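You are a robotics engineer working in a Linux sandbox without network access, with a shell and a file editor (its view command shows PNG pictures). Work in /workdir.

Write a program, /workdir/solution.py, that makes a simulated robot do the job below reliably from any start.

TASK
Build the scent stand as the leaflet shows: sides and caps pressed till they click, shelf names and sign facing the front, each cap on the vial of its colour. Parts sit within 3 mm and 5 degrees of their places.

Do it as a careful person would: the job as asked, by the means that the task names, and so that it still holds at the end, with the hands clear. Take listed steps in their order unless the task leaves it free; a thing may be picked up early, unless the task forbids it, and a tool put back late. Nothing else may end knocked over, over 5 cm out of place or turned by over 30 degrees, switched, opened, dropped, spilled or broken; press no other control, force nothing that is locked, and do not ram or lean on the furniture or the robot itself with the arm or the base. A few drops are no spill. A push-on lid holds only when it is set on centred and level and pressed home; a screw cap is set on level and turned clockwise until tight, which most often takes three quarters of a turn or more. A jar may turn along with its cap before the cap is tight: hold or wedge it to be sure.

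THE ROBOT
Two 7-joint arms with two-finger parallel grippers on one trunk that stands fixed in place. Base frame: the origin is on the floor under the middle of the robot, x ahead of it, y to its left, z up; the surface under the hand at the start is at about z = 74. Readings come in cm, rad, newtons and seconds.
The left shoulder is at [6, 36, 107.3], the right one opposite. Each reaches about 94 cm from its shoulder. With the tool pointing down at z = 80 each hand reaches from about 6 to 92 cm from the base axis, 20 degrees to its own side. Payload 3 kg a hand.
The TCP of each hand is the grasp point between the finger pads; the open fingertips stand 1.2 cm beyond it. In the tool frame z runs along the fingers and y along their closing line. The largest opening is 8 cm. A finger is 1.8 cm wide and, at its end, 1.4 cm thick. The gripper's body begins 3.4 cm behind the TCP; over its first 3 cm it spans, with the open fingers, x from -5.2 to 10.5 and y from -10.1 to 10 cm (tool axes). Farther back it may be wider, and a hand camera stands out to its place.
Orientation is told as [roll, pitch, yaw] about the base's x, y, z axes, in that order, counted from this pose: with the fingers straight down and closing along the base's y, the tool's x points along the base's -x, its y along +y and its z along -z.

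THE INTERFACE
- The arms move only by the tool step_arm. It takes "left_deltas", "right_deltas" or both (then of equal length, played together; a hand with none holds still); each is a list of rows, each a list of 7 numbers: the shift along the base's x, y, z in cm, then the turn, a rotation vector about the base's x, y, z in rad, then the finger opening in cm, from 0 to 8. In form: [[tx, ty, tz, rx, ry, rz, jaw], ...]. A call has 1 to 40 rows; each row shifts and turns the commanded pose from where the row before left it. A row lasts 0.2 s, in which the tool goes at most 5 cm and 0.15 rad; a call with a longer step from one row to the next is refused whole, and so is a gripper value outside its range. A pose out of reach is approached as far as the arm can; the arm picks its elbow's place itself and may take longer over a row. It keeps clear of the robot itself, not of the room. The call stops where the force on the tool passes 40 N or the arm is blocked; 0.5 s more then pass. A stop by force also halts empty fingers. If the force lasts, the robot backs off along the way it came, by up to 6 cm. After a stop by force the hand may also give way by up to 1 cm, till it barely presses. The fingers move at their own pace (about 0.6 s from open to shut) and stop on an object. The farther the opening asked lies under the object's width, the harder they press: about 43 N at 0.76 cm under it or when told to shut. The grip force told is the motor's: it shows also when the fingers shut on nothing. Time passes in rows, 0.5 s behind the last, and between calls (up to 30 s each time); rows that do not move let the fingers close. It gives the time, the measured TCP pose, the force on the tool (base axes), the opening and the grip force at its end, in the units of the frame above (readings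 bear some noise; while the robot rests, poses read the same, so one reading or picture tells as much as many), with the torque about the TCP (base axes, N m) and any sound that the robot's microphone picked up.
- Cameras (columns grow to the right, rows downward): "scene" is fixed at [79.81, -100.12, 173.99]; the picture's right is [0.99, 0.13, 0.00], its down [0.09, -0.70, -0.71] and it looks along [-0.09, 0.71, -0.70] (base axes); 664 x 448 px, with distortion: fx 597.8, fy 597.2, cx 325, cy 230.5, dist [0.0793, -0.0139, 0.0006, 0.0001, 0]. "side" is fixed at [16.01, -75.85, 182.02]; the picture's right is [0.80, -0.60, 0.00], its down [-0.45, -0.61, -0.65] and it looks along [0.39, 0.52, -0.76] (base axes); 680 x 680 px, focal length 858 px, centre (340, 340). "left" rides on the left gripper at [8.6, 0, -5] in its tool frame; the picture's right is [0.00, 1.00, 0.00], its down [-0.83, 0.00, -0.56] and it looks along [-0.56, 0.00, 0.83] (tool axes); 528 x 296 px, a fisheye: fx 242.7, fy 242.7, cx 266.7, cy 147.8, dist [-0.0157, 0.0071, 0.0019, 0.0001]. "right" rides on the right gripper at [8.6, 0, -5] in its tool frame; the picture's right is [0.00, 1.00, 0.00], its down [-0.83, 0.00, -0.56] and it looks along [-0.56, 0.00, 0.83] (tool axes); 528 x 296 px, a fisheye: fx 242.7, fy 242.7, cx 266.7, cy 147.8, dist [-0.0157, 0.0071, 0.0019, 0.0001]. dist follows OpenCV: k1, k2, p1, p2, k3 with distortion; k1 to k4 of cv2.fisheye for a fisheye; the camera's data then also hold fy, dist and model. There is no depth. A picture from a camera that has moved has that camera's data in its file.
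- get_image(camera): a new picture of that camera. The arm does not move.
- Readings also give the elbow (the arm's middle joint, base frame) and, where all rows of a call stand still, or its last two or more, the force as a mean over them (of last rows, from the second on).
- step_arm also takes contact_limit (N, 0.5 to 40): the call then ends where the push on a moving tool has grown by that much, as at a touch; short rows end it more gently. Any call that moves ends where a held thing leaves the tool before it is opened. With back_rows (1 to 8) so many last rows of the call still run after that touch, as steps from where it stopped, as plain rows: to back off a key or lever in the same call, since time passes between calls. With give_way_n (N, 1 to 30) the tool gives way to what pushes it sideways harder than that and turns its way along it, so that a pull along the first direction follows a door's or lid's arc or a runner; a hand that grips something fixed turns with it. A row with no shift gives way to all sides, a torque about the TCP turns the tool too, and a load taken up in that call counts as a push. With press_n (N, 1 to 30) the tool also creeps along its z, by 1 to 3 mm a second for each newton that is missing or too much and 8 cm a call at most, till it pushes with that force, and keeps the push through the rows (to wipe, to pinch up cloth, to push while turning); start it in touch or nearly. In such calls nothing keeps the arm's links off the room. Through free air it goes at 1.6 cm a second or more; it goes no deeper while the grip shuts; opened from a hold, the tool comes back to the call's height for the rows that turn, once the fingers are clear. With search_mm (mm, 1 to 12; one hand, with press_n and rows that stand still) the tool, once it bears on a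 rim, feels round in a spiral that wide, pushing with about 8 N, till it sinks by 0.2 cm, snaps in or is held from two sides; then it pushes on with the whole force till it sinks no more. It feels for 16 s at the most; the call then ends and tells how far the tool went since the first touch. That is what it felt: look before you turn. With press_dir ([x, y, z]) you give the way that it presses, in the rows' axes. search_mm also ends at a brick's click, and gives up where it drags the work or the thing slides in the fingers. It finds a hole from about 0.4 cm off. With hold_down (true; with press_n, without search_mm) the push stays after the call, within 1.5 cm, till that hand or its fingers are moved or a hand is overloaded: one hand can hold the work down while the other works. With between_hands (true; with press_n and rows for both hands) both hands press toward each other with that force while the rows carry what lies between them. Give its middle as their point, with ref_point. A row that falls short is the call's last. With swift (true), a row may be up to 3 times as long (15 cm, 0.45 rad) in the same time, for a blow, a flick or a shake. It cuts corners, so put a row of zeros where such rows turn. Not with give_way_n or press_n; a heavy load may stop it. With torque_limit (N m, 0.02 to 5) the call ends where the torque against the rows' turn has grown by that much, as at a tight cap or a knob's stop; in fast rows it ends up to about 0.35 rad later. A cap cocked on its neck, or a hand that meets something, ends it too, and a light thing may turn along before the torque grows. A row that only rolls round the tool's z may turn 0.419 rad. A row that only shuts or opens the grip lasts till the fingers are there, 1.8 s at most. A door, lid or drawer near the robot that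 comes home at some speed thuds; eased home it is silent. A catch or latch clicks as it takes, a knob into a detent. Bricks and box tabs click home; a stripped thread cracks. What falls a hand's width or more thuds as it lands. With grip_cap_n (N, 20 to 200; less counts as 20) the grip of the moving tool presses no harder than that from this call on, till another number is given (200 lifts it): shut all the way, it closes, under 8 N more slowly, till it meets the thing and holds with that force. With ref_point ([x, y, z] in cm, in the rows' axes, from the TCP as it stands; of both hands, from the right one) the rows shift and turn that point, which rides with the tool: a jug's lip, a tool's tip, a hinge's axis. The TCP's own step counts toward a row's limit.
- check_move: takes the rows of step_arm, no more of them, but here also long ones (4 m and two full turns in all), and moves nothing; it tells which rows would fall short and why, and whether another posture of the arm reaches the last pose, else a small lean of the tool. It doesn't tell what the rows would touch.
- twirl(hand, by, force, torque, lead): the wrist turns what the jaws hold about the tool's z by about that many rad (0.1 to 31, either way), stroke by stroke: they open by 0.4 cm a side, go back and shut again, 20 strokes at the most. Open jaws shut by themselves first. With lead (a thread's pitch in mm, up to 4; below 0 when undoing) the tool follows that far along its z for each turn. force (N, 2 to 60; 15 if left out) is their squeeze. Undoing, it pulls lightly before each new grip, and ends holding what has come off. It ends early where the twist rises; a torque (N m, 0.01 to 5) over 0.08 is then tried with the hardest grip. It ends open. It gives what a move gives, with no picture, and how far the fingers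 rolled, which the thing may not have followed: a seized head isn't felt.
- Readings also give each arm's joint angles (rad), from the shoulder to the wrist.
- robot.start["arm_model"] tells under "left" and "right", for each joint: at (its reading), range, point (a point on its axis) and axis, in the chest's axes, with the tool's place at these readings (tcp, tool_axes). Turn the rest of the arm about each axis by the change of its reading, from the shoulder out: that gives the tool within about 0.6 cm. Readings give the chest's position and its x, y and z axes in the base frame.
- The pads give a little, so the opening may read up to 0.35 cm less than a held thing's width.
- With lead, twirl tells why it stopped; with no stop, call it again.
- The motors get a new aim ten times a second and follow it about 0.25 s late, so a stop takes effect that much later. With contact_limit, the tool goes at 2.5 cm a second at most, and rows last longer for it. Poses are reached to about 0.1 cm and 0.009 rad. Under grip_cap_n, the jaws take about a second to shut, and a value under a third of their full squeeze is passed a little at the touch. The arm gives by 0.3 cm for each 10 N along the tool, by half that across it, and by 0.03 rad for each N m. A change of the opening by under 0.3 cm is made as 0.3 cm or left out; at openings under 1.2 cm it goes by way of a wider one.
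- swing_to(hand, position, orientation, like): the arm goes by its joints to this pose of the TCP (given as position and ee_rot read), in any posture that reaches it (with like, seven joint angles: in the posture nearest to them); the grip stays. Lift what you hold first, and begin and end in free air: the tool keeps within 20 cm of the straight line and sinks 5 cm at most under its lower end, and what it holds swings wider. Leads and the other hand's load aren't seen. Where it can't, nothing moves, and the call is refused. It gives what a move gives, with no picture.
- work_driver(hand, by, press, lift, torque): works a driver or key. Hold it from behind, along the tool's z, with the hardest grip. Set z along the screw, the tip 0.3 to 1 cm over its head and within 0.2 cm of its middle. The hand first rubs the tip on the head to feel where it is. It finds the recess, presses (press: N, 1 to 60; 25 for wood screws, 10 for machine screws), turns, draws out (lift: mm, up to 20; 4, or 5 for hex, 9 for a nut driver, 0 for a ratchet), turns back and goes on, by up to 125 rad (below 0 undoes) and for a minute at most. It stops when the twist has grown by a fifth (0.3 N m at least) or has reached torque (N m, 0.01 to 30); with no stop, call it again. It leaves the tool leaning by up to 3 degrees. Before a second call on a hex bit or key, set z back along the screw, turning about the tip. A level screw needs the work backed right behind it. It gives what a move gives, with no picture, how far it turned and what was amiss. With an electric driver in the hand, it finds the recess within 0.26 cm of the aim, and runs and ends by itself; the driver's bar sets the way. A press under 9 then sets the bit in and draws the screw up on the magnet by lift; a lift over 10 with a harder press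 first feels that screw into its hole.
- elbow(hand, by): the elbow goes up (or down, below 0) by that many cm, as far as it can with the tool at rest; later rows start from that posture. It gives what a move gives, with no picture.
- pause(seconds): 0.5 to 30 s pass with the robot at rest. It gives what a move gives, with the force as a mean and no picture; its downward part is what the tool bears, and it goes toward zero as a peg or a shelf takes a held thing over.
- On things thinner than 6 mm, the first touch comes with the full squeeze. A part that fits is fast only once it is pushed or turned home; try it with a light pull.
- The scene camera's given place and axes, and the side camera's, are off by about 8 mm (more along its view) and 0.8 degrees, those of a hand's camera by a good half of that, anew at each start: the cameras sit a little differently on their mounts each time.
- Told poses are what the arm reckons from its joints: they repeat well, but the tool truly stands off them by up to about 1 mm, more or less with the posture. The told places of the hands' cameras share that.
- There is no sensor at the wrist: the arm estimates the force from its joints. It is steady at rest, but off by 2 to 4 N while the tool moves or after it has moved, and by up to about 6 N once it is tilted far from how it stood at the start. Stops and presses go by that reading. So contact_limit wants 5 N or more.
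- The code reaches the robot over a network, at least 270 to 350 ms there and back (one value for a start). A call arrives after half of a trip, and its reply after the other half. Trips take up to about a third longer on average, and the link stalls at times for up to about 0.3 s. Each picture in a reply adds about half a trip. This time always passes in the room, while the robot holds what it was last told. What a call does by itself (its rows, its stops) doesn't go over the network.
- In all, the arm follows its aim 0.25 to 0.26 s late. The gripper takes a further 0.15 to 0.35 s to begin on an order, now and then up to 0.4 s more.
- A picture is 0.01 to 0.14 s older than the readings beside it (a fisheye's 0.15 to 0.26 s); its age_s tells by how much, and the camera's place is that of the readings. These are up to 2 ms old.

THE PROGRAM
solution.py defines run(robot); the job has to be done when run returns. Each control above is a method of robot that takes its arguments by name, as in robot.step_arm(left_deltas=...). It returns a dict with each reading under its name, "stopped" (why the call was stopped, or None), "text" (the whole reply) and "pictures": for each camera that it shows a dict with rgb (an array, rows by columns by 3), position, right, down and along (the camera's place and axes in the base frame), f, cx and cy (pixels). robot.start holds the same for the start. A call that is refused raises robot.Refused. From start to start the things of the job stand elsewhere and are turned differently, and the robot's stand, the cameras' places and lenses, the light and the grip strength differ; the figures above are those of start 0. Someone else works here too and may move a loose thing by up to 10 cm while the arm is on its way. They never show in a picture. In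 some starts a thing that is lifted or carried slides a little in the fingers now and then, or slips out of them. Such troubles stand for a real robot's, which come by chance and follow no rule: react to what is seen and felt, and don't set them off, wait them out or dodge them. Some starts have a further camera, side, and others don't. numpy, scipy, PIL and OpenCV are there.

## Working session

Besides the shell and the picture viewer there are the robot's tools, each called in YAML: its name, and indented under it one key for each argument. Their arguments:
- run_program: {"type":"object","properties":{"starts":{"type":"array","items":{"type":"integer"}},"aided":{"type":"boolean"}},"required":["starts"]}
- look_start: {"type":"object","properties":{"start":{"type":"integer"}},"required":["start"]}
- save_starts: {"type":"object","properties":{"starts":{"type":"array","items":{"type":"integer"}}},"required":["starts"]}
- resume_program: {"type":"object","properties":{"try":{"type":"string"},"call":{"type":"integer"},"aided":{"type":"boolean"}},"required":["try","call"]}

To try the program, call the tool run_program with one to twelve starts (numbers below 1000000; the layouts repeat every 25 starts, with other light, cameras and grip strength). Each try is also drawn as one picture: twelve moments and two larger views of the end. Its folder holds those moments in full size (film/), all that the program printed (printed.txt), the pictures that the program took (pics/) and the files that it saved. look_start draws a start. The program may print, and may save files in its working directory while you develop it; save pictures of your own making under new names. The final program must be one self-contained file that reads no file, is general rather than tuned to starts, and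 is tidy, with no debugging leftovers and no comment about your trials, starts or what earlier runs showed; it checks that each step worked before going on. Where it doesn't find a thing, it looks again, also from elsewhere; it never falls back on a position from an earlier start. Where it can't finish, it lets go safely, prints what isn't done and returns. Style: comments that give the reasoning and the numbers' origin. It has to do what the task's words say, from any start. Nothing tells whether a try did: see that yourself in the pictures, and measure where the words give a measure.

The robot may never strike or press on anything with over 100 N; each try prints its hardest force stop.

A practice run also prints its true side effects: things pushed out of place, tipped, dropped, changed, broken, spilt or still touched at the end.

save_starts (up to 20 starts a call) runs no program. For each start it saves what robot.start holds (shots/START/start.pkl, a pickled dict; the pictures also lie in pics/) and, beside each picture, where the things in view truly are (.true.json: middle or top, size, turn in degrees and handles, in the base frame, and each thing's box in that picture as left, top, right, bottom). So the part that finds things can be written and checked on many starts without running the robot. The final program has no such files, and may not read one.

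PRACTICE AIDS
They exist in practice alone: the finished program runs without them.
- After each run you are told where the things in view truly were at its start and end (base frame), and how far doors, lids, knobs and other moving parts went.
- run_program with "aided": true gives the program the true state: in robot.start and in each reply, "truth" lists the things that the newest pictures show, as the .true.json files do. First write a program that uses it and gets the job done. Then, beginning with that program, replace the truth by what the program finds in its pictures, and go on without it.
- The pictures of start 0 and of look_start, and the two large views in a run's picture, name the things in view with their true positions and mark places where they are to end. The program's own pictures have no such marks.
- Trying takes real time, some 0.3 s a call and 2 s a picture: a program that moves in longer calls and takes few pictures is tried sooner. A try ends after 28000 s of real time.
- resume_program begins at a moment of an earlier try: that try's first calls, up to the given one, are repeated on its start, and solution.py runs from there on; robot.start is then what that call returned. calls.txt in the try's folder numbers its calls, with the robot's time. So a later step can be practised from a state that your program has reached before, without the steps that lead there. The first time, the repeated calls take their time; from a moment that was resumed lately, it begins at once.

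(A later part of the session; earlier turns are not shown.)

```bash
cd /workdir && cat src/70_scene.py src/50_arm.py
```

```text
# ---------------------------------------------------------------------------
# Keeping track of the scene
# ---------------------------------------------------------------------------

def area_around(point, reach):
    return np.clip(point[:2] + [[-reach], [reach]], *AREA)


class Scene:
    """The things on the table, and the moves that the arms make to look at them."""

    # Camera place, heading and lean for the left hand; the right hand's are their mirror images.
    # Together they see all of AREA from above, and its middle from four sides.
    SURVEY = (((50, 22, 118), 0, -22), ((40, 2, 104), 10, 8), ((64, -6, 106), 75, -8),
              ((62, 42, 108), -70, -2), ((80, 12, 112), -165, -12))
    # Qualities of a pose: worth a nearer look; better than any wrong thing gets; as good as a plain view gives.
    LIKELY, FOUND, SURE = 0.15, 0.3, 0.55
    NEAR_SLACK = (0.4, 0.4, 0.08, 0.002, 0.002, 0.03)  # told tool heights are off by up to 0.1 cm
    NEAR_REACHES = (12, 7, 4, 3)

    def __init__(self, robot):
        self.link = Link(robot)
        self.arms = [Arm(self.link, side) for side in ('right', 'left')]
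        self.board, self.parts = make_kit()
        self.rack = Thing('rack', rack_shape())
        self.room = self.planner = None

    def things(self, *without):
        return [thing for thing in [self.board, self.rack] + self.parts if thing.pose is not None and thing not in without]

    @property
    def stand(self):
        return [thing for thing in self.things() if thing.mounted]

    @property
    def loads(self):
        return [arm.load for arm in self.arms]

    @property
    def slots(self):
        """The poses of a side in the rack."""
        return [] if self.rack.pose is None else [self.rack.pose @ pose((x, 0, RACK_HEIGHT)) for x in RACK_SLOTS]

    def other(self, arm):
        return self.arms[arm is self.arms[0]]

    def move(self, arm, *waypoints, **options):
        """Move the tool and what it holds; any stop on the way is trouble."""
        stopped = arm.go(*waypoints, **options)
        arm.take_bearings()
        if arm.load:
            arm.load.pose = arm.aim @ arm.hold
            arm.check_load(stopped)
        if stopped:
            raise Trouble(f'the {arm.side} arm {stopped}')

    def fly(self, arm, goal):
        """Go over everything to `goal`, or to as near above it as is clear."""
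        load = np.zeros((0, 3))
        if arm.load:  # it may slide down in the fingers unnoticed
            load = np.vstack([apply(shifted(arm.hold, sag * UP), arm.load.shape.skin) for sag in (0, 1.5)])
        if self.planner:
            waypoints = self.planner.route(arm, goal, self.things(*self.loads), load)
        else:  # nothing is known of the table yet: keep well above it
            waypoints = [shifted(arm.aim, max(0, 106 - arm.aim[2, 3]) * UP), goal]
        self.move(arm, *waypoints, pace=0.7 if arm.load else 1)

    def park(self, arm):
        if np.linalg.norm(arm.aim[:3, 3] - arm.parking[:3, 3]) > 1:
            self.fly(arm, arm.parking)

    def travel(self, arm, goal):
        """Fly, once the other arm has made way."""
        self.park(self.other(arm))
        self.fly(arm, goal)

    def look(self, arm):
        picture = self.link.robot.get_image(camera=arm.side)['pictures'][arm.side]
        return View(arm, picture, arm.pose, arm.reading('opening'))

    def look_from(self, arm, tool):
        arm.jaw = 8.0
        self.travel(arm, tool)
        return self.look(arm)

    def look_at(self, points, distances, count, arms=None, normal=None, unlike=()):
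        """Up to `count` views of some points, from different sides."""
        views, arms = [], [arm for arm in arms or self.arms if not arm.load]
        for _ in range(count):
            viewpoint = self.planner.viewpoint(points, self.things(), arms, distances, normal, [*unlike, *views])
            views += [self.look_from(*viewpoint)] if viewpoint else []
        return views

    def overview(self):
        """Views of the whole table."""
        return [self.look_from(arm, arm.looking(np.multiply(eye, (1, arm.sign, 1)), heading * arm.sign, lean))
                for arm in self.arms if not arm.load for eye, heading, lean in self.SURVEY]

    def find(self, thing, views, area=AREA):
        """Search the views for a thing that stands upright; give the quality.  One that is not found has no pose."""
        found, where = best_of(search(thing, views, self.room, self.things(thing), area, pose(TABLE * UP)))
        thing.pose = where if found > self.FOUND else None
        return found * (found > self.FOUND)

    def find_rack(self, views, area=AREA):
        """While both sides stand in the rack, the three are found more surely together."""
        sides, loaded = self.parts[:2], Thing('rack', rack_shape(loaded=True))
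        if all(side.pose is None for side in sides) and self.find(loaded, views, area):
            self.rack.pose = loaded.pose
            # The side next to the board is taken first, so that it is out of the way of the other.
            for side, place in zip(sides, sorted(self.slots, key=lambda place: place[1, 3])):
                side.pose = place
        else:
            self.find(self.rack, views, area)

    def survey(self):
        """Find the whole kit, and learn how the hand cameras sit on their mounts."""
        views = self.overview()
        self.room = Room(views)
        # The large flat parts come first: the cameras' first correction rests on them.  Those that are
        # not sure yet are searched for again with the corrected cameras.
        planks = [self.board] + [part for part in self.parts if part.kind == 'shelf']
        unsure = [thing for thing in planks if self.find(thing, views) < self.SURE]
        self.calibrate(views)
        for thing in unsure:
            self.find(thing, views)
        self.find_rack(views)
        for part in self.parts:
            if part.pose is None:
                self.find(part, views)
        self.calibrate(views)
        self.room.carve(views, self.things())
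        self.planner = Planner(self.arms, self.room)
        for thing in [self.board] + self.parts:
            if thing.pose is None:
                self.seek(thing, views)
        # Near views from all sides tell a camera's offset from that of the things it sees.
        near = [view for arm in self.arms for view in self.look_at(self.board.middle[None] + UP, (20, 24), 3, [arm])]
        self.calibrate(views + near)
        for thing in self.things():
            if not thing.round:
                self.tell_faces(thing, views + near, 'z')
        self.calibrate(views + near)
        self.room.carve(near, self.things())

    def calibrate(self, views):
        bodies = [Body([thing], ON_TABLE) for thing in self.things()]
        fit(views, bodies, self.things(), (8, 6, 4, 3, 2.5), calibrate=True)

    def tell_faces(self, thing, views, axes):
        """Most parts have the same outline when turned over about one of `axes`: their marks tell the true way."""
        if not thing.shape.mark:
            return
        ways, more = [thing.at(way) for way in flips(thing, axes)], []
        normal, ink, blank, _ = thing.shape.mark
        for attempt in range(5):
            evidence = np.array([mark_evidence(way, views + more, self.things()) for way in ways])
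            order = np.argsort(-evidence, kind='stable')
            if evidence[order[0]] - evidence[order[1]] > 1.5 or attempt == 4:
                break
            way = ways[order[attempt % 2]]
            more += self.look_at(apply(way.pose, np.vstack([ink, blank])[::5]), (20, 25, 31), 1,
                                 normal=way.pose[:3, :3] @ normal, unlike=more[:-1])
        thing.pose = ways[order[0]].pose

    def seek(self, thing, views, last=None):
        """Find a thing, however it lies: in these views around its `last` pose, else in new ones of the whole table."""
        hints = [] if last is None else [last] + [thing.home] * bool(thing.bearers)
        if thing.kind == 'side':
            hints += [slot @ pose(axes=about('z', yaw)) for slot in self.slots for yaw in (0, 180)]
        others, reach = self.things(thing), thing.shape.radius
        for everywhere in (False, True):
            views = views + self.overview() if everywhere else views
            area = AREA if everywhere or last is None else area_around(apply(last, thing.shape.middle), 22)
            finds, tried = search_fallen(thing, views, self.room, others, area, hints), []
            for found, where in sorted(finds, key=lambda find: -find[0]):
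                middle = thing.at(where).middle
                if found < self.LIKELY or len(tried) == 3:
                    break
                if any(np.linalg.norm(middle - other) < 2 + reach / 2 for other in tried):
                    continue
                tried.append(middle)
                near = []
                if found < self.SURE or everywhere:  # from afar, other things of its colour may look like it
                    thing.pose = where
                    near = self.look_at(apply(where, thing.shape.skin[::9]), (20 + reach, 26 + reach), 3)
                    found, where = best_of(search_fallen(thing, (views + near)[-5:], self.room, others,
                                                         area_around(middle, reach + 4), [where]))
                thing.pose = where if found > self.FOUND else None
                if found > self.FOUND:
                    return self.tell_faces(thing, views + near, 'xyz')
        raise Trouble(f'the {thing.name} is not to be found')

    def refit(self, things, views):
        """Let the views correct where things that move as one stand; tell whether they are there at all."""
        body, before = Body(things, self.NEAR_SLACK), [thing.pose for thing in things]
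        fit(views, [body], self.things(), self.NEAR_REACHES)
        # What is there meets two thirds of its edges or more, what is not meets a fifth by chance.
        there = body.support > 0.5 and body.weakest > 0.3
        for thing, old in zip(things, before):
            thing.pose = thing.pose if there else old
        return there

    def is_there(self, thing, views):
        """False if the views show a thing's place without it; an empty place has a quality of up to 0.2."""
        return (shown_share(thing, views, self.things()) < 0.1
                or quality(thing.at(thing.pose), views, self.things(thing), np.repeat([0.1, 0.02], 3), (3, 2.5)) > 0.25)

    def follow_stand(self, views):
        """Correct where the stand is.  If it was moved, its uppermost plank shows where to; it does not turn round."""
        if self.refit(self.stand, views):
            return
        top = [thing for thing in self.stand if thing.kind in ('board', 'shelf')][-1]
        area = area_around(top.middle, 25)
        found, where = best_of(search(top, views, self.room, self.things(*self.stand), area, top.pose))
        if found > self.LIKELY:
            motion = max((way @ inverse(top.pose) for way in flips(top.at(where), 'z')), key=lambda motion: motion[0, 0])
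            for thing in self.stand:
                thing.pose = motion @ thing.pose
        if not self.refit(self.stand, views):
            raise Trouble('the stand is not to be found')

    def review(self, centre, lost=()):
        """Look at a place from four sides, check all that should be there, and seek what is not, or is `lost`."""
        last = {thing: thing.pose for thing in lost}
        for thing in last:
            thing.pose = None
        views = self.look_at(np.r_[centre[:2], TABLE + 3] + lattice((-8, -8, 0), (8, 8, 0), 4), (32, 38), 4)
        near = [thing for thing in self.things(*self.loads) if np.linalg.norm((thing.middle - centre)[:2]) < 22]
        if self.board in near:
            self.follow_stand(views)
        for thing in reversed(near):
            # Board and sides were checked as one.  A capped vial shows little of itself, but its cap shows well.
            vouched = [self.board] + [part.bearers[0] if part.round else part for part in self.stand if part.clicks]
            if thing not in vouched and not self.is_there(thing, views):
                last[thing], thing.pose, thing.mounted = thing.pose, None, False
        if self.rack in last:  # first, as sides may stand in it; it is only an obstacle, so not worth a longer search
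            self.find_rack(views, area_around(last.pop(self.rack)[:3, 3], 22))
        for thing, old in last.items():
            if thing.pose is None:
                self.seek(thing, views, old)
        self.room.carve(views, self.things())


# ---------------------------------------------------------------------------
# The arms
# ---------------------------------------------------------------------------

class Trouble(Exception):
    """A step did not work; the message says how."""


class Link:
    """The robot, with its latest readings."""

    def __init__(self, robot):
        self.robot = robot
        self.readings = robot.start
        self.clicks = 0  # how many replies have told of one

    def call(self, control, **arguments):
        try:
            self.readings = getattr(self.robot, control)(**arguments)
        except self.robot.Refused as refusal:
            raise Trouble(f'the robot refused a move ({refusal})')
        self.clicks += any(line.startswith('heard') and 'snap' in line for line in self.readings['text'].splitlines())
        return self.readings


# The distance from shoulder to wrist (cm); the tool's roll on the last joint (rad); how far the tool is bent
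# under the forearm (0 to 1); and the forearm's frame: at the wrist, x along it, y along the wrist's hinge.
Posture = namedtuple('Posture', 'span roll crook forearm')


class Arm:
    """One arm: what it can reach, and straight moves of its tool."""

    ROW_SHIFT, ROW_TURN = 4.5, 0.14  # per row; the robot allows 5 cm and 0.15 rad
    ROWS = 40                        # per call
    STRAY, SWAY = 1.1, 0.25          # rad; how far aside the elbow may get on a long way, and once it was lifted
    TOUCH = 7.0                      # N; the force estimate is off by up to 4 N while the arm moves

    def __init__(self, link, side):
        self.link, self.side = link, side
        self.sign = 1 if side == 'left' else -1
        # High above the table and beyond the other hand's reach.  Nearer the trunk the upper arm would lean
        # back, and coming forward from there the shoulder may wind up against its stop.
        self.parking = pose((58, 68 * self.sign, 112), tool_axes(0))
        self.aim, self.jaw = self.pose, 8.0  # as last commanded
        self.load = self.hold = self.grip = None  # what the hand holds, its pose in the tool frame, and the Grip
        self.strained = False                # whether a push has left the commanded pose off the tool's
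        start = link.robot.start
        picture = start['pictures'][side]
        axes = Rotation.from_matrix(np.c_[picture['right'], picture['down'], picture['along']]).as_matrix()
        self.told_mount = inverse(self.pose) @ pose(picture['position'], axes)
        self.sight = unit(self.told_mount[:3, 2] - 0.1 * self.told_mount[:3, 1])  # a little away from the fingers
        self.mount = np.eye(4)  # where the camera truly sits, seen from its told place
        model = start['arm_model'][side]
        points, axes = np.array(model['point']), np.array(model['axis'])
        self.usual_joints = model['at']
        self.shoulder = points[0] + start['chest position']
        self.upper = np.linalg.norm(points[3] - points[0])
        self.fore = np.linalg.norm(points[4] - points[3])
        # The forearm's roll axis passes the elbow at an angle.
        self.fore_skew = np.arccos(abs(unit(points[4] - points[3]) @ axes[4]))
        told = np.array(model['tool_axes'])
        hand = told @ (np.array(model['tcp']) - points[4])  # from the wrist to the TCP, in tool axes
        self.hand_length, self.hand_offset = hand[2], np.hypot(*hand[:2])
        # The roll is the angle, about the tool's z, from the wrist's offset to the tool's -x.
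        roll = np.arctan2(hand[1], -hand[0])
        sense = np.sign(axes[6] @ told[2])
        self.roll_range = np.sort(roll + sense * (np.array(model['range'][6]) - model['at'][6]))

    def reading(self, name):
        return self.link.readings[f'{self.side}_{name}']

    @property
    def pose(self):
        return pose(self.reading('position'), Rotation.from_euler('xyz', self.reading('ee_rot')).as_matrix() @ FINGERS_DOWN)

    def posture(self, poses, swivel=0.0):
        """The posture for each of an array of tool poses, with the elbow up, or swung aside by `swivel` (rad)."""
        x, y, z, tcp = (poses[..., :3, k] for k in range(4))
        along = unit(tcp - self.shoulder) - 0.3 * UP
        for _ in range(6):  # the wrist's place and the forearm's direction depend on each other
            offset = unit(along - z * (along * z).sum(axis=-1, keepdims=True))
            wrist = tcp - self.hand_length * z - self.hand_offset * offset
            span = np.linalg.norm(wrist - self.shoulder, axis=-1, keepdims=True)
            outward = (wrist - self.shoulder) / span
            upward = unit(UP - outward * outward[..., 2:])
            upward = upward * np.cos(swivel) + np.cross(upward, outward) * np.sin(swivel)
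            droop = np.arccos(np.clip((span ** 2 + self.fore ** 2 - self.upper ** 2) / (2 * span * self.fore), -1, 1))
            along = outward * np.cos(droop + self.fore_skew) - upward * np.sin(droop + self.fore_skew)
        roll = np.arctan2((offset * y).sum(axis=-1), -(offset * x).sum(axis=-1))
        middle = self.roll_range.mean()
        roll = middle + (roll - middle + np.pi) % (2 * np.pi) - np.pi
        beside = np.cross(upward, outward)
        crook = (z * np.cross(beside, along)).sum(axis=-1) + 0.4 * np.abs((z * beside).sum(axis=-1))
        hinge, forearm = unit(np.cross(along, z)), poses.copy()
        forearm[..., :3, :] = np.stack([along, hinge, np.cross(along, hinge), wrist], axis=-1)
        return Posture(span[..., 0], roll, crook, forearm)

    def forearm_points(self, poses, swivel):
        """Points of the forearm for each of an array of tool poses, with the elbow up and to either side."""
        return np.hstack([carried(self.posture(poses, aside).forearm, FOREARM_POINTS) for aside in (-swivel, 0, swivel)])

    def ease(self, poses):
        """How well each tool pose is within the arm's range: below 0 it is not, from 1 on with ease."""
        posture = self.posture(poses)
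        to_stop = np.minimum(posture.roll - self.roll_range[0], self.roll_range[1] - posture.roll)
        to_other = np.min([np.linalg.norm((own - other * np.array([1, -1, 1]))[..., :2], axis=-1)
                           for own in (poses[..., :3, 3], posture.forearm[..., :3, 3])
                           for other in (self.shoulder, self.parking[:3, 3])], axis=0)
        return np.min([(self.upper + self.fore - posture.span - 0.6) / 3,  # a stretched arm is neither accurate nor fast
                       (posture.span - 27) / 8,                            # nor can it fold up further
                       (to_stop - 0.1) / 0.3,
                       (to_other - 27) / 3,                                # two half grippers, and the robot's own margin
                       (posture.crook - 0.2) / 0.2], axis=0)               # a wrist that gets straight flips over

    def way(self, start, end):
        """Poses along the straight way between two, as a function of the fraction gone, and the turn on it.

        The tool rolls the way round that keeps the last joint off its stops.
        """
        swing = swing_between(start[:3, 2], end[:3, 2])
        rest = (turn(swing) @ start[:3, :3]).T @ end[:3, :3]
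        spin = np.arctan2(rest[1, 0], rest[0, 0])

        def at(fraction):
            axes = turn(swing * fraction) @ start[:3, :3] @ turn(UP * spin * fraction)
            return pose(start[:3, 3] + fraction * (end[:3, 3] - start[:3, 3]), axes)

        rolls = self.posture(np.array([at(fraction) for fraction in np.linspace(0, 1, 9)])).roll
        spin += rolls[-1] - np.unwrap(rolls)[-1]
        return at, np.hypot(np.linalg.norm(swing), spin)

    def rows_to(self, waypoints, pace):
        """Rows that take the commanded pose through the waypoints, easing in and out."""
        legs, start = [], self.aim
        for end in waypoints:
            at, angle = self.way(start, end)
            length = np.linalg.norm(end[:3, 3] - start[:3, 3])
            if length > 0.02 or angle > 0.001:
                legs.append((at, max(length / (pace * self.ROW_SHIFT), angle / self.ROW_TURN)))
                start = end
        poses = [self.aim]
        for at, length in legs:
            count = int(np.ceil(length)) + (length > 2)
            weights = np.ones(count)
            if length > 2:
                weights[[0, -1]] = 0.5
            poses += [at(fraction) for fraction in np.cumsum(weights) / weights.sum()]
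        return [[*(end[:3, 3] - start[:3, 3]), *turn_between(start, end), self.jaw]
                for start, end in zip(poses, poses[1:])], poses[1:]

    def step(self, rows, **options):
        rows = [[float(value) for value in row] for row in rows]
        reply = self.link.call('step_arm', **{self.side + '_deltas': rows}, **options)
        if reply['stopped']:
            self.aim = self.pose
        return reply

    def go(self, *waypoints, pace=1.0, **options):
        """Move through the waypoints; return why the robot stopped short, or None."""
        rows, poses = self.rows_to(waypoints, pace)
        for first in range(0, len(rows), self.ROWS):
            stopped = self.step(rows[first:first + self.ROWS], **options)['stopped']
            if stopped:
                return stopped
            self.aim = poses[min(first + self.ROWS, len(rows)) - 1]
            # Out of reach is no stop to the robot.  A light touch bends the arm by less than this.
            if np.linalg.norm(self.pose[:3, 3] - self.aim[:3, 3]) > 0.8 or np.linalg.norm(turn_between(self.aim, self.pose)) > 0.07:
                self.aim, self.strained = self.pose, True
                return 'fell short'
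        return None

    def feel(self, goal):
        """Move till the tool touches something.  At 1.3 cm/s the jolt of a hard touch stays well under 40 N."""
        self.go(goal, pace=0.06, contact_limit=self.TOUCH)

    def take_bearings(self):
        """In free air the tool is where it was told to be, so its reading corrects what the rows have summed up.

        A single reading is off by the 0.1 cm and 0.009 rad to which poses are reached: it counts by half.
        """
        shift, swing = self.pose[:3, 3] - self.aim[:3, 3], turn_between(self.aim, self.pose)
        share = 0.5 if np.linalg.norm(shift) < 0.2 and np.linalg.norm(swing) < 0.015 else 1
        self.aim = pose(self.aim[:3, 3] + share * shift, turn(share * swing) @ self.aim[:3, :3])

    def check_load(self, stopped=False):
        """Fingers that shut further than the pads give have lost their load, or caught it where it is thinner."""
        if stopped:  # they may not have had the time yet
            self.set_jaw(0)
        if self.reading('opening') < self.grip.width - 0.8:
            thing, self.grip = self.load, self.grip._replace(width=self.set_jaw(0))
            if self.grip.width > 0.4:
                raise Trouble(f'the {thing.name} has shifted in the fingers')
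            self.load = None
            raise Trouble(f'the {thing.name} slipped out of the fingers')

    def set_jaw(self, *openings):
        """Bring the fingers to each opening in turn, and give the one that they come to."""
        self.jaw = openings[-1]
        self.step([[0] * 6 + [opening] for opening in openings])
        return self.reading('opening')

    def press(self, force, rows, **options):
        """Push straight down with a force (N) for some rows."""
        self.strained = True
        self.step([[0] * 6 + [self.jaw]] * rows, press_n=force, press_dir=[0, 0, -1], **options)

    def swing(self, goal, like):
        """Go by the joints, in the posture nearest to the joint angles `like`."""
        angles = Rotation.from_matrix(goal[:3, :3] @ FINGERS_DOWN).as_euler('xyz')
        stopped = self.link.call('swing_to', hand=self.side, position=goal[:3, 3].tolist(),
                                 orientation=angles.tolist(), like=list(like))['stopped']
        self.aim, self.strained = self.pose if stopped else goal, False

    def relax(self):
        """A push leaves the commanded pose up to 2 cm beyond the tool's: command the pose that it has."""
        if self.strained:
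            self.swing(shifted(self.pose, 0.1 * UP), self.reading('joint angles'))

    def lift_elbow(self):
        """Rows leave the elbow wherever the joints have least to do, but the plans count on it being up."""
        beside = unit(np.cross(UP, self.posture(self.aim).forearm[:3, 3] - self.shoulder))
        if abs((self.reading('elbow') - self.shoulder) @ beside) > 5:  # cm; at a usual span, this is the SWAY
            with suppress(Trouble):
                self.link.call('elbow', hand=self.side, by=self.upper)

    def way_out(self, tool):
        """Poses that draw the tool away from the other hand: back, and then off to its own side."""
        return np.array([shifted(backed(tool, 10), (0, self.sign * aside, 0)) for aside in (0, 5, 10, 15, 20)])

    def looking(self, eye, heading, lean):
        """The tool pose that puts the hand camera at `eye`."""
        axes = tool_axes(heading, lean)
        return pose(eye - axes @ self.told_mount[:3, 3], axes)
```

run_program:
  starts: [52,63,58,59,4,7]

```text
start 52: the program ran to its end; ended at 1293 s after 428 calls; force stops 0; side effects: none; picture: runs/026_start52/film.png
truly, at the start (base frame, cm): stand board middle [67.2, -3.0, 74.9], turned 161.0 degrees; brown shelf middle [71.6, 21.8, 74.9], turned -7.0 degrees; orange vial middle [86.9, -23.3, 76.9], turned -15.0 degrees; blue vial middle [72.1, -22.8, 76.9], turned 1.0 degrees; pink shelf middle [86.5, -5.1, 74.9], turned -90.0 degrees; red vial middle [80.8, -29.9, 76.9], turned 17.0 degrees; purple vial middle [91.9, -34.4, 76.9], turned 2.0 degrees; cream shelf middle [72.0, 13.3, 74.9], turned 0.0 degrees; yellow vial middle [74.5, -32.6, 76.9], turned -12.0 degrees; green vial middle [81.9, -24.7, 76.9], turned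 3.0 degrees; name board middle [73.2, -18.8, 76.1], turned -180.0 degrees; stepped side middle [62.5, 36.8, 82.5], turned -104.0 degrees; stepped side middle [61.1, 31.0, 82.5], turned -104.0 degrees; orange cap middle [52.7, -32.0, 74.9], turned -154.0 degrees; blue cap middle [72.5, -41.7, 74.9], turned 102.0 degrees; red cap middle [66.8, -25.7, 74.9], turned -79.0 degrees
truly, at the end (base frame, cm): stand board middle [67.3, -3.0, 74.9], turned 161.0 degrees; brown shelf middle [69.3, 2.7, 78.5], turned 161.0 degrees; orange vial middle [50.0, 17.5, 76.9], turned 91.0 degrees; blue vial middle [72.1, -22.8, 76.9], turned 1.0 degrees; pink shelf middle [42.5, 0.0, 74.9], turned 89.0 degrees; red vial middle [80.8, -29.9, 76.9], turned 17.0 degrees; purple vial middle [91.9, -34.4, 76.9], turned 2.0 degrees; cream shelf middle [72.0, 13.3, 74.9], turned 0.0 degrees; yellow vial middle [74.5, -32.6, 76.9], turned -12.0 degrees; green vial middle [81.9, -24.7, 76.9], turned 3.0 degrees; name board middle [47.5, -19.9, 76.1], turned 0.0 degrees; stepped side middle [59.3, -0.3, 82.7], turned 161.0 degrees; stepped side middle [75.3, -5.8, 82.7], turned 161.0 degrees; orange cap middle [52.7, -32.0, 74.9], turned -154.0 degrees; blue cap middle [72.5, -41.7, 74.9], turned 102.0 degrees; red cap middle [66.8, -25.7, 74.9], turned -79.0 degrees
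SystemError: stop

start 63: the program ran to its end; ended at 2406 s after 800 calls; force stops 0; side effects: none; picture: runs/026_start63/film.png
truly, at the start (base frame, cm): stand board middle [68.7, 1.0, 74.9], turned -89.0 degrees; brown shelf middle [62.6, 26.9, 74.9], turned -4.0 degrees; orange vial middle [85.6, -23.4, 76.9], turned -5.0 degrees; blue vial middle [79.6, -24.0, 76.9], turned 107.0 degrees; pink shelf middle [86.0, 1.2, 74.9], turned -100.0 degrees; red vial middle [75.8, -33.9, 76.9], turned -6.0 degrees; purple vial middle [67.9, -38.2, 76.9], turned 86.0 degrees; cream shelf middle [75.0, 17.3, 74.9], turned 3.0 degrees; yellow vial middle [73.2, -26.9, 76.9], turned -4.0 degrees; green vial middle [73.9, -22.0, 76.9], turned -12.0 degrees; name board middle [73.4, -13.6, 76.1], turned 180.0 degrees; stepped side middle [59.1, 41.2, 82.5], turned -84.0 degrees; stepped side middle [59.7, 35.2, 82.5], turned -84.0 degrees; orange cap middle [52.0, -10.7, 74.9], turned -174.0 degrees; blue cap middle [62.0, -24.9, 74.9], turned -116.0 degrees; red cap middle [67.6, -20.4, 74.9], turned -76.0 degrees
truly, at the end (base frame, cm): stand board middle [68.6, 1.0, 74.9], turned -89.0 degrees; brown shelf middle [62.6, 25.0, 74.9], turned -180.0 degrees; orange vial middle [85.6, -23.4, 76.9], turned -5.0 degrees; blue vial middle [79.6, -24.0, 76.9], turned 107.0 degrees; pink shelf middle [45.0, 39.9, 74.9], turned -90.0 degrees; red vial middle [75.8, -33.9, 76.9], turned -6.0 degrees; purple vial middle [67.9, -38.2, 76.9], turned 86.0 degrees; cream shelf middle [42.5, -20.0, 74.9], turned -90.0 degrees; yellow vial middle [73.2, -26.9, 76.9], turned -4.0 degrees; green vial middle [73.9, -22.0, 76.9], turned -12.0 degrees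; name board middle [37.5, 10.0, 76.1], turned 90.0 degrees; stepped side middle [68.8, -7.5, 82.7], turned -89.0 degrees; stepped side middle [68.5, 9.5, 82.7], turned -89.0 degrees; orange cap middle [45.0, 2.4, 74.9], turned 151.0 degrees; blue cap middle [62.0, -24.9, 74.9], turned -116.0 degrees; red cap middle [67.6, -20.4, 74.9], turned -76.0 degrees
Not finished: the brown shelf would not go to its place.  Not in place: brown shelf, pink shelf, cream shelf, sign, orange vial, blue vial, red vial, purple vial, yellow vial, green vial, orange cap, blue cap, red cap, purple cap, yellow cap, green cap.

start 58: the program ran to its end; ended at 1256 s after 425 calls; force stops 0; side effects: none; picture: runs/026_start58/film.png
truly, at the start (base frame, cm): stand board middle [69.3, -2.6, 74.9], turned -86.0 degrees; brown shelf middle [77.6, 19.9, 74.9], turned -2.0 degrees; orange vial middle [86.2, -25.9, 76.9], turned -148.0 degrees; blue vial middle [72.2, -24.6, 76.9], turned -1.0 degrees; pink shelf middle [85.2, -3.3, 74.9], turned -91.0 degrees; red vial middle [74.3, -41.2, 76.9], turned -35.0 degrees; purple vial middle [76.2, -35.4, 76.9], turned -20.0 degrees; cream shelf middle [72.0, 13.3, 74.9], turned 0.0 degrees; yellow vial middle [76.1, -30.4, 76.9], turned -3.0 degrees; green vial middle [80.0, -24.6, 76.9], turned -10.0 degrees; name board middle [73.7, -18.4, 76.1], turned 172.0 degrees; stepped side middle [63.6, 38.3, 82.5], turned -73.0 degrees; stepped side middle [65.4, 32.5, 82.5], turned -73.0 degrees; orange cap middle [58.2, -30.2, 74.9], turned -101.0 degrees; blue cap middle [51.9, -30.7, 74.9], turned 18.0 degrees; red cap middle [54.5, -21.1, 74.9], turned -106.0 degrees
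truly, at the end (base frame, cm): stand board middle [69.3, -2.6, 74.9], turned -86.0 degrees; brown shelf middle [63.3, -3.2, 78.5], turned -86.0 degrees; orange vial middle [45.0, 17.4, 76.9], turned -30.0 degrees; blue vial middle [72.2, -24.6, 76.9], turned -1.0 degrees; pink shelf middle [44.4, 0.1, 74.9], turned 95.0 degrees; red vial middle [74.3, -41.2, 76.9], turned -35.0 degrees; purple vial middle [76.2, -35.4, 76.9], turned -20.0 degrees; cream shelf middle [72.0, 13.3, 74.9], turned 0.0 degrees; yellow vial middle [76.1, -30.4, 76.9], turned -3.0 degrees; green vial middle [80.0, -24.6, 76.9], turned -10.0 degrees; name board middle [67.6, 22.5, 76.1], turned 0.0 degrees; stepped side middle [70.0, -11.1, 82.7], turned -85.0 degrees; stepped side middle [68.7, 5.8, 82.7], turned -86.0 degrees; orange cap middle [58.2, -30.2, 74.9], turned -101.0 degrees; blue cap middle [51.9, -30.7, 74.9], turned 18.0 degrees; red cap middle [54.5, -21.1, 74.9], turned -106.0 degrees
SystemError: stop

start 59: the program ran to its end; ended at 1404 s after 472 calls; force stops 0; side effects: none; picture: runs/026_start59/film.png
truly, at the start (base frame, cm): stand board middle [61.8, -2.2, 74.9], turned -93.0 degrees; brown shelf middle [64.2, 22.6, 74.9], turned 11.0 degrees; orange vial middle [79.6, -31.0, 76.9], turned 16.0 degrees; blue vial middle [63.4, -23.4, 76.9], turned 2.0 degrees; pink shelf middle [77.5, -2.3, 74.9], turned -96.0 degrees; red vial middle [62.9, -36.5, 76.9], turned -7.0 degrees; purple vial middle [76.1, -24.6, 76.9], turned 154.0 degrees; cream shelf middle [58.8, 13.4, 74.9], turned -1.0 degrees; yellow vial middle [63.7, -30.9, 76.9], turned 10.0 degrees; green vial middle [69.5, -26.5, 76.9], turned 61.0 degrees; name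 board middle [62.0, -18.0, 76.1], turned 180.0 degrees; stepped side middle [69.5, 38.4, 82.5], turned -88.0 degrees; stepped side middle [69.6, 32.4, 82.5], turned -88.0 degrees; orange cap middle [43.8, -29.1, 74.9], turned -174.0 degrees; blue cap middle [69.8, -39.2, 74.9], turned -124.0 degrees; red cap middle [47.3, -12.6, 74.9], turned -78.0 degrees
truly, at the end (base frame, cm): stand board middle [61.8, -2.2, 74.9], turned -93.0 degrees; brown shelf middle [55.7, -1.8, 78.7], turned -93.0 degrees; orange vial middle [79.6, -31.0, 76.9], turned 16.0 degrees; blue vial middle [63.4, -23.4, 76.9], turned 2.0 degrees; pink shelf middle [39.8, 2.5, 74.9], turned 91.0 degrees; red vial middle [62.9, -36.5, 76.9], turned -7.0 degrees; purple vial middle [76.1, -24.6, 76.9], turned 154.0 degrees; cream shelf middle [58.8, 13.4, 74.9], turned -1.0 degrees; yellow vial middle [63.7, -30.9, 76.9], turned 10.0 degrees; green vial middle [69.5, -26.5, 76.9], turned 61.0 degrees; name board middle [62.0, -18.0, 76.1], turned 180.0 degrees; stepped side middle [61.3, -10.7, 82.7], turned -94.0 degrees; stepped side middle [62.0, 6.3, 83.4], turned -93.0 degrees; orange cap middle [43.8, -29.1, 74.9], turned -174.0 degrees; blue cap middle [69.8, -39.2, 74.9], turned -124.0 degrees; red cap middle [47.3, -12.6, 74.9], turned -78.0 degrees
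SystemError: stop

start 4: the program ran to its end; ended at 2181 s after 664 calls; force stops 0; side effects: none; picture: runs/026_start4/film.png
truly, at the start (base frame, cm): stand board middle [54.4, 7.3, 74.9], turned -92.0 degrees; brown shelf middle [67.7, 32.0, 74.9], turned 0.0 degrees; orange vial middle [77.1, -11.6, 76.9], turned 7.0 degrees; blue vial middle [64.3, -13.0, 76.9], turned 17.0 degrees; pink shelf middle [72.8, 3.0, 74.9], turned -83.0 degrees; red vial middle [75.6, -20.4, 76.9], turned 160.0 degrees; purple vial middle [83.8, -14.7, 76.9], turned -29.0 degrees; cream shelf middle [67.7, 24.6, 74.9], turned -2.0 degrees; yellow vial middle [63.1, -24.4, 76.9], turned -21.0 degrees; green vial middle [64.7, -18.6, 76.9], turned 25.0 degrees; name board middle [52.4, -8.0, 76.1], turned -179.0 degrees; stepped side middle [68.1, 46.1, 82.5], turned -98.0 degrees; stepped side middle [67.2, 40.2, 82.5], turned -98.0 degrees; orange cap middle [45.9, -14.9, 74.9], turned -84.0 degrees; blue cap middle [51.5, -19.8, 74.9], turned -103.0 degrees; red cap middle [58.7, -13.8, 74.9], turned -72.0 degrees
truly, at the end (base frame, cm): stand board middle [54.4, 7.3, 74.9], turned -92.0 degrees; brown shelf middle [44.5, 10.8, 76.6], turned -57.0 degrees; orange vial middle [77.1, -11.6, 76.9], turned 7.0 degrees; blue vial middle [64.3, -13.0, 76.9], turned 17.0 degrees; pink shelf middle [72.8, 3.0, 74.9], turned -83.0 degrees; red vial middle [75.6, -20.4, 76.9], turned 160.0 degrees; purple vial middle [83.8, -14.7, 76.9], turned -29.0 degrees; cream shelf middle [67.7, 24.6, 74.9], turned -2.0 degrees; yellow vial middle [63.1, -24.4, 76.9], turned -21.0 degrees; green vial middle [64.7, -18.6, 76.9], turned 25.0 degrees; name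 board middle [52.4, -8.0, 76.1], turned -179.0 degrees; stepped side middle [54.1, -1.2, 82.7], turned -92.0 degrees; stepped side middle [54.8, 15.8, 82.7], turned -92.0 degrees; orange cap middle [45.9, -14.9, 74.9], turned -84.0 degrees; blue cap middle [51.5, -19.8, 74.9], turned -103.0 degrees; red cap middle [58.7, -13.8, 74.9], turned -72.0 degrees
Not finished: the brown shelf is not where it was.  Not in place: brown shelf, pink shelf, cream shelf, sign, orange vial, blue vial, red vial, purple vial, yellow vial, green vial, orange cap, blue cap, red cap, purple cap, yellow cap, green cap.

start 7: the program ran to its end; ended at 3153 s after 815 calls; force stops 0; side effects: none; picture: runs/026_start7/film.png
truly, at the start (base frame, cm): stand board middle [61.2, -8.7, 74.9], turned -95.0 degrees; brown shelf middle [58.2, 16.7, 74.9], turned -9.0 degrees; orange vial middle [74.2, -33.9, 76.9], turned -18.0 degrees; blue vial middle [65.2, -28.1, 76.9], turned 5.0 degrees; pink shelf middle [76.5, -8.1, 74.9], turned -89.0 degrees; red vial middle [64.5, -43.2, 76.9], turned 0.0 degrees; purple vial middle [81.3, -33.0, 76.9], turned -16.0 degrees; cream shelf middle [63.6, 7.8, 74.9], turned 3.0 degrees; yellow vial middle [66.9, -36.2, 76.9], turned 9.0 degrees; green vial middle [71.0, -28.0, 76.9], turned 72.0 degrees; name board middle [62.0, -23.0, 76.1], turned -180.0 degrees; stepped side middle [71.5, 31.0, 82.5], turned -88.0 degrees; stepped side middle [71.6, 25.0, 82.5], turned -88.0 degrees; orange cap middle [40.7, -27.8, 74.9], turned -64.0 degrees; blue cap middle [56.6, -43.0, 74.9], turned -77.0 degrees; red cap middle [56.9, -27.2, 74.9], turned 11.0 degrees
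truly, at the end (base frame, cm): stand board middle [61.2, -8.7, 74.9], turned -95.0 degrees; brown shelf middle [58.2, 16.7, 74.9], turned -9.0 degrees; orange vial middle [74.2, -33.9, 76.9], turned -18.0 degrees; blue vial middle [65.2, -28.1, 76.9], turned 5.0 degrees; pink shelf middle [76.5, -8.1, 74.9], turned -89.0 degrees; red vial middle [64.5, -43.2, 76.9], turned 0.0 degrees; purple vial middle [81.3, -33.0, 76.9], turned -16.0 degrees; cream shelf middle [63.6, 7.8, 74.9], turned 3.0 degrees; yellow vial middle [66.9, -36.2, 76.9], turned 9.0 degrees; green vial middle [71.0, -28.0, 76.9], turned 72.0 degrees; name board middle [37.5, 2.4, 76.1], turned -90.0 degrees; stepped side middle [72.3, 29.0, 83.0], turned -89.0 degrees; stepped side middle [61.9, -0.2, 82.7], turned -95.0 degrees; orange cap middle [40.7, -27.8, 74.9], turned -64.0 degrees; blue cap middle [56.6, -43.0, 74.9], turned -77.0 degrees; red cap middle [56.9, -27.2, 74.9], turned 11.0 degrees
Not finished: the right side is not to be found.  Not in place: right side, brown shelf, pink shelf, cream shelf, sign, orange vial, blue vial, red vial, purple vial, yellow vial, green vial, orange cap, blue cap, red cap, purple cap, yellow cap, green cap.
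```

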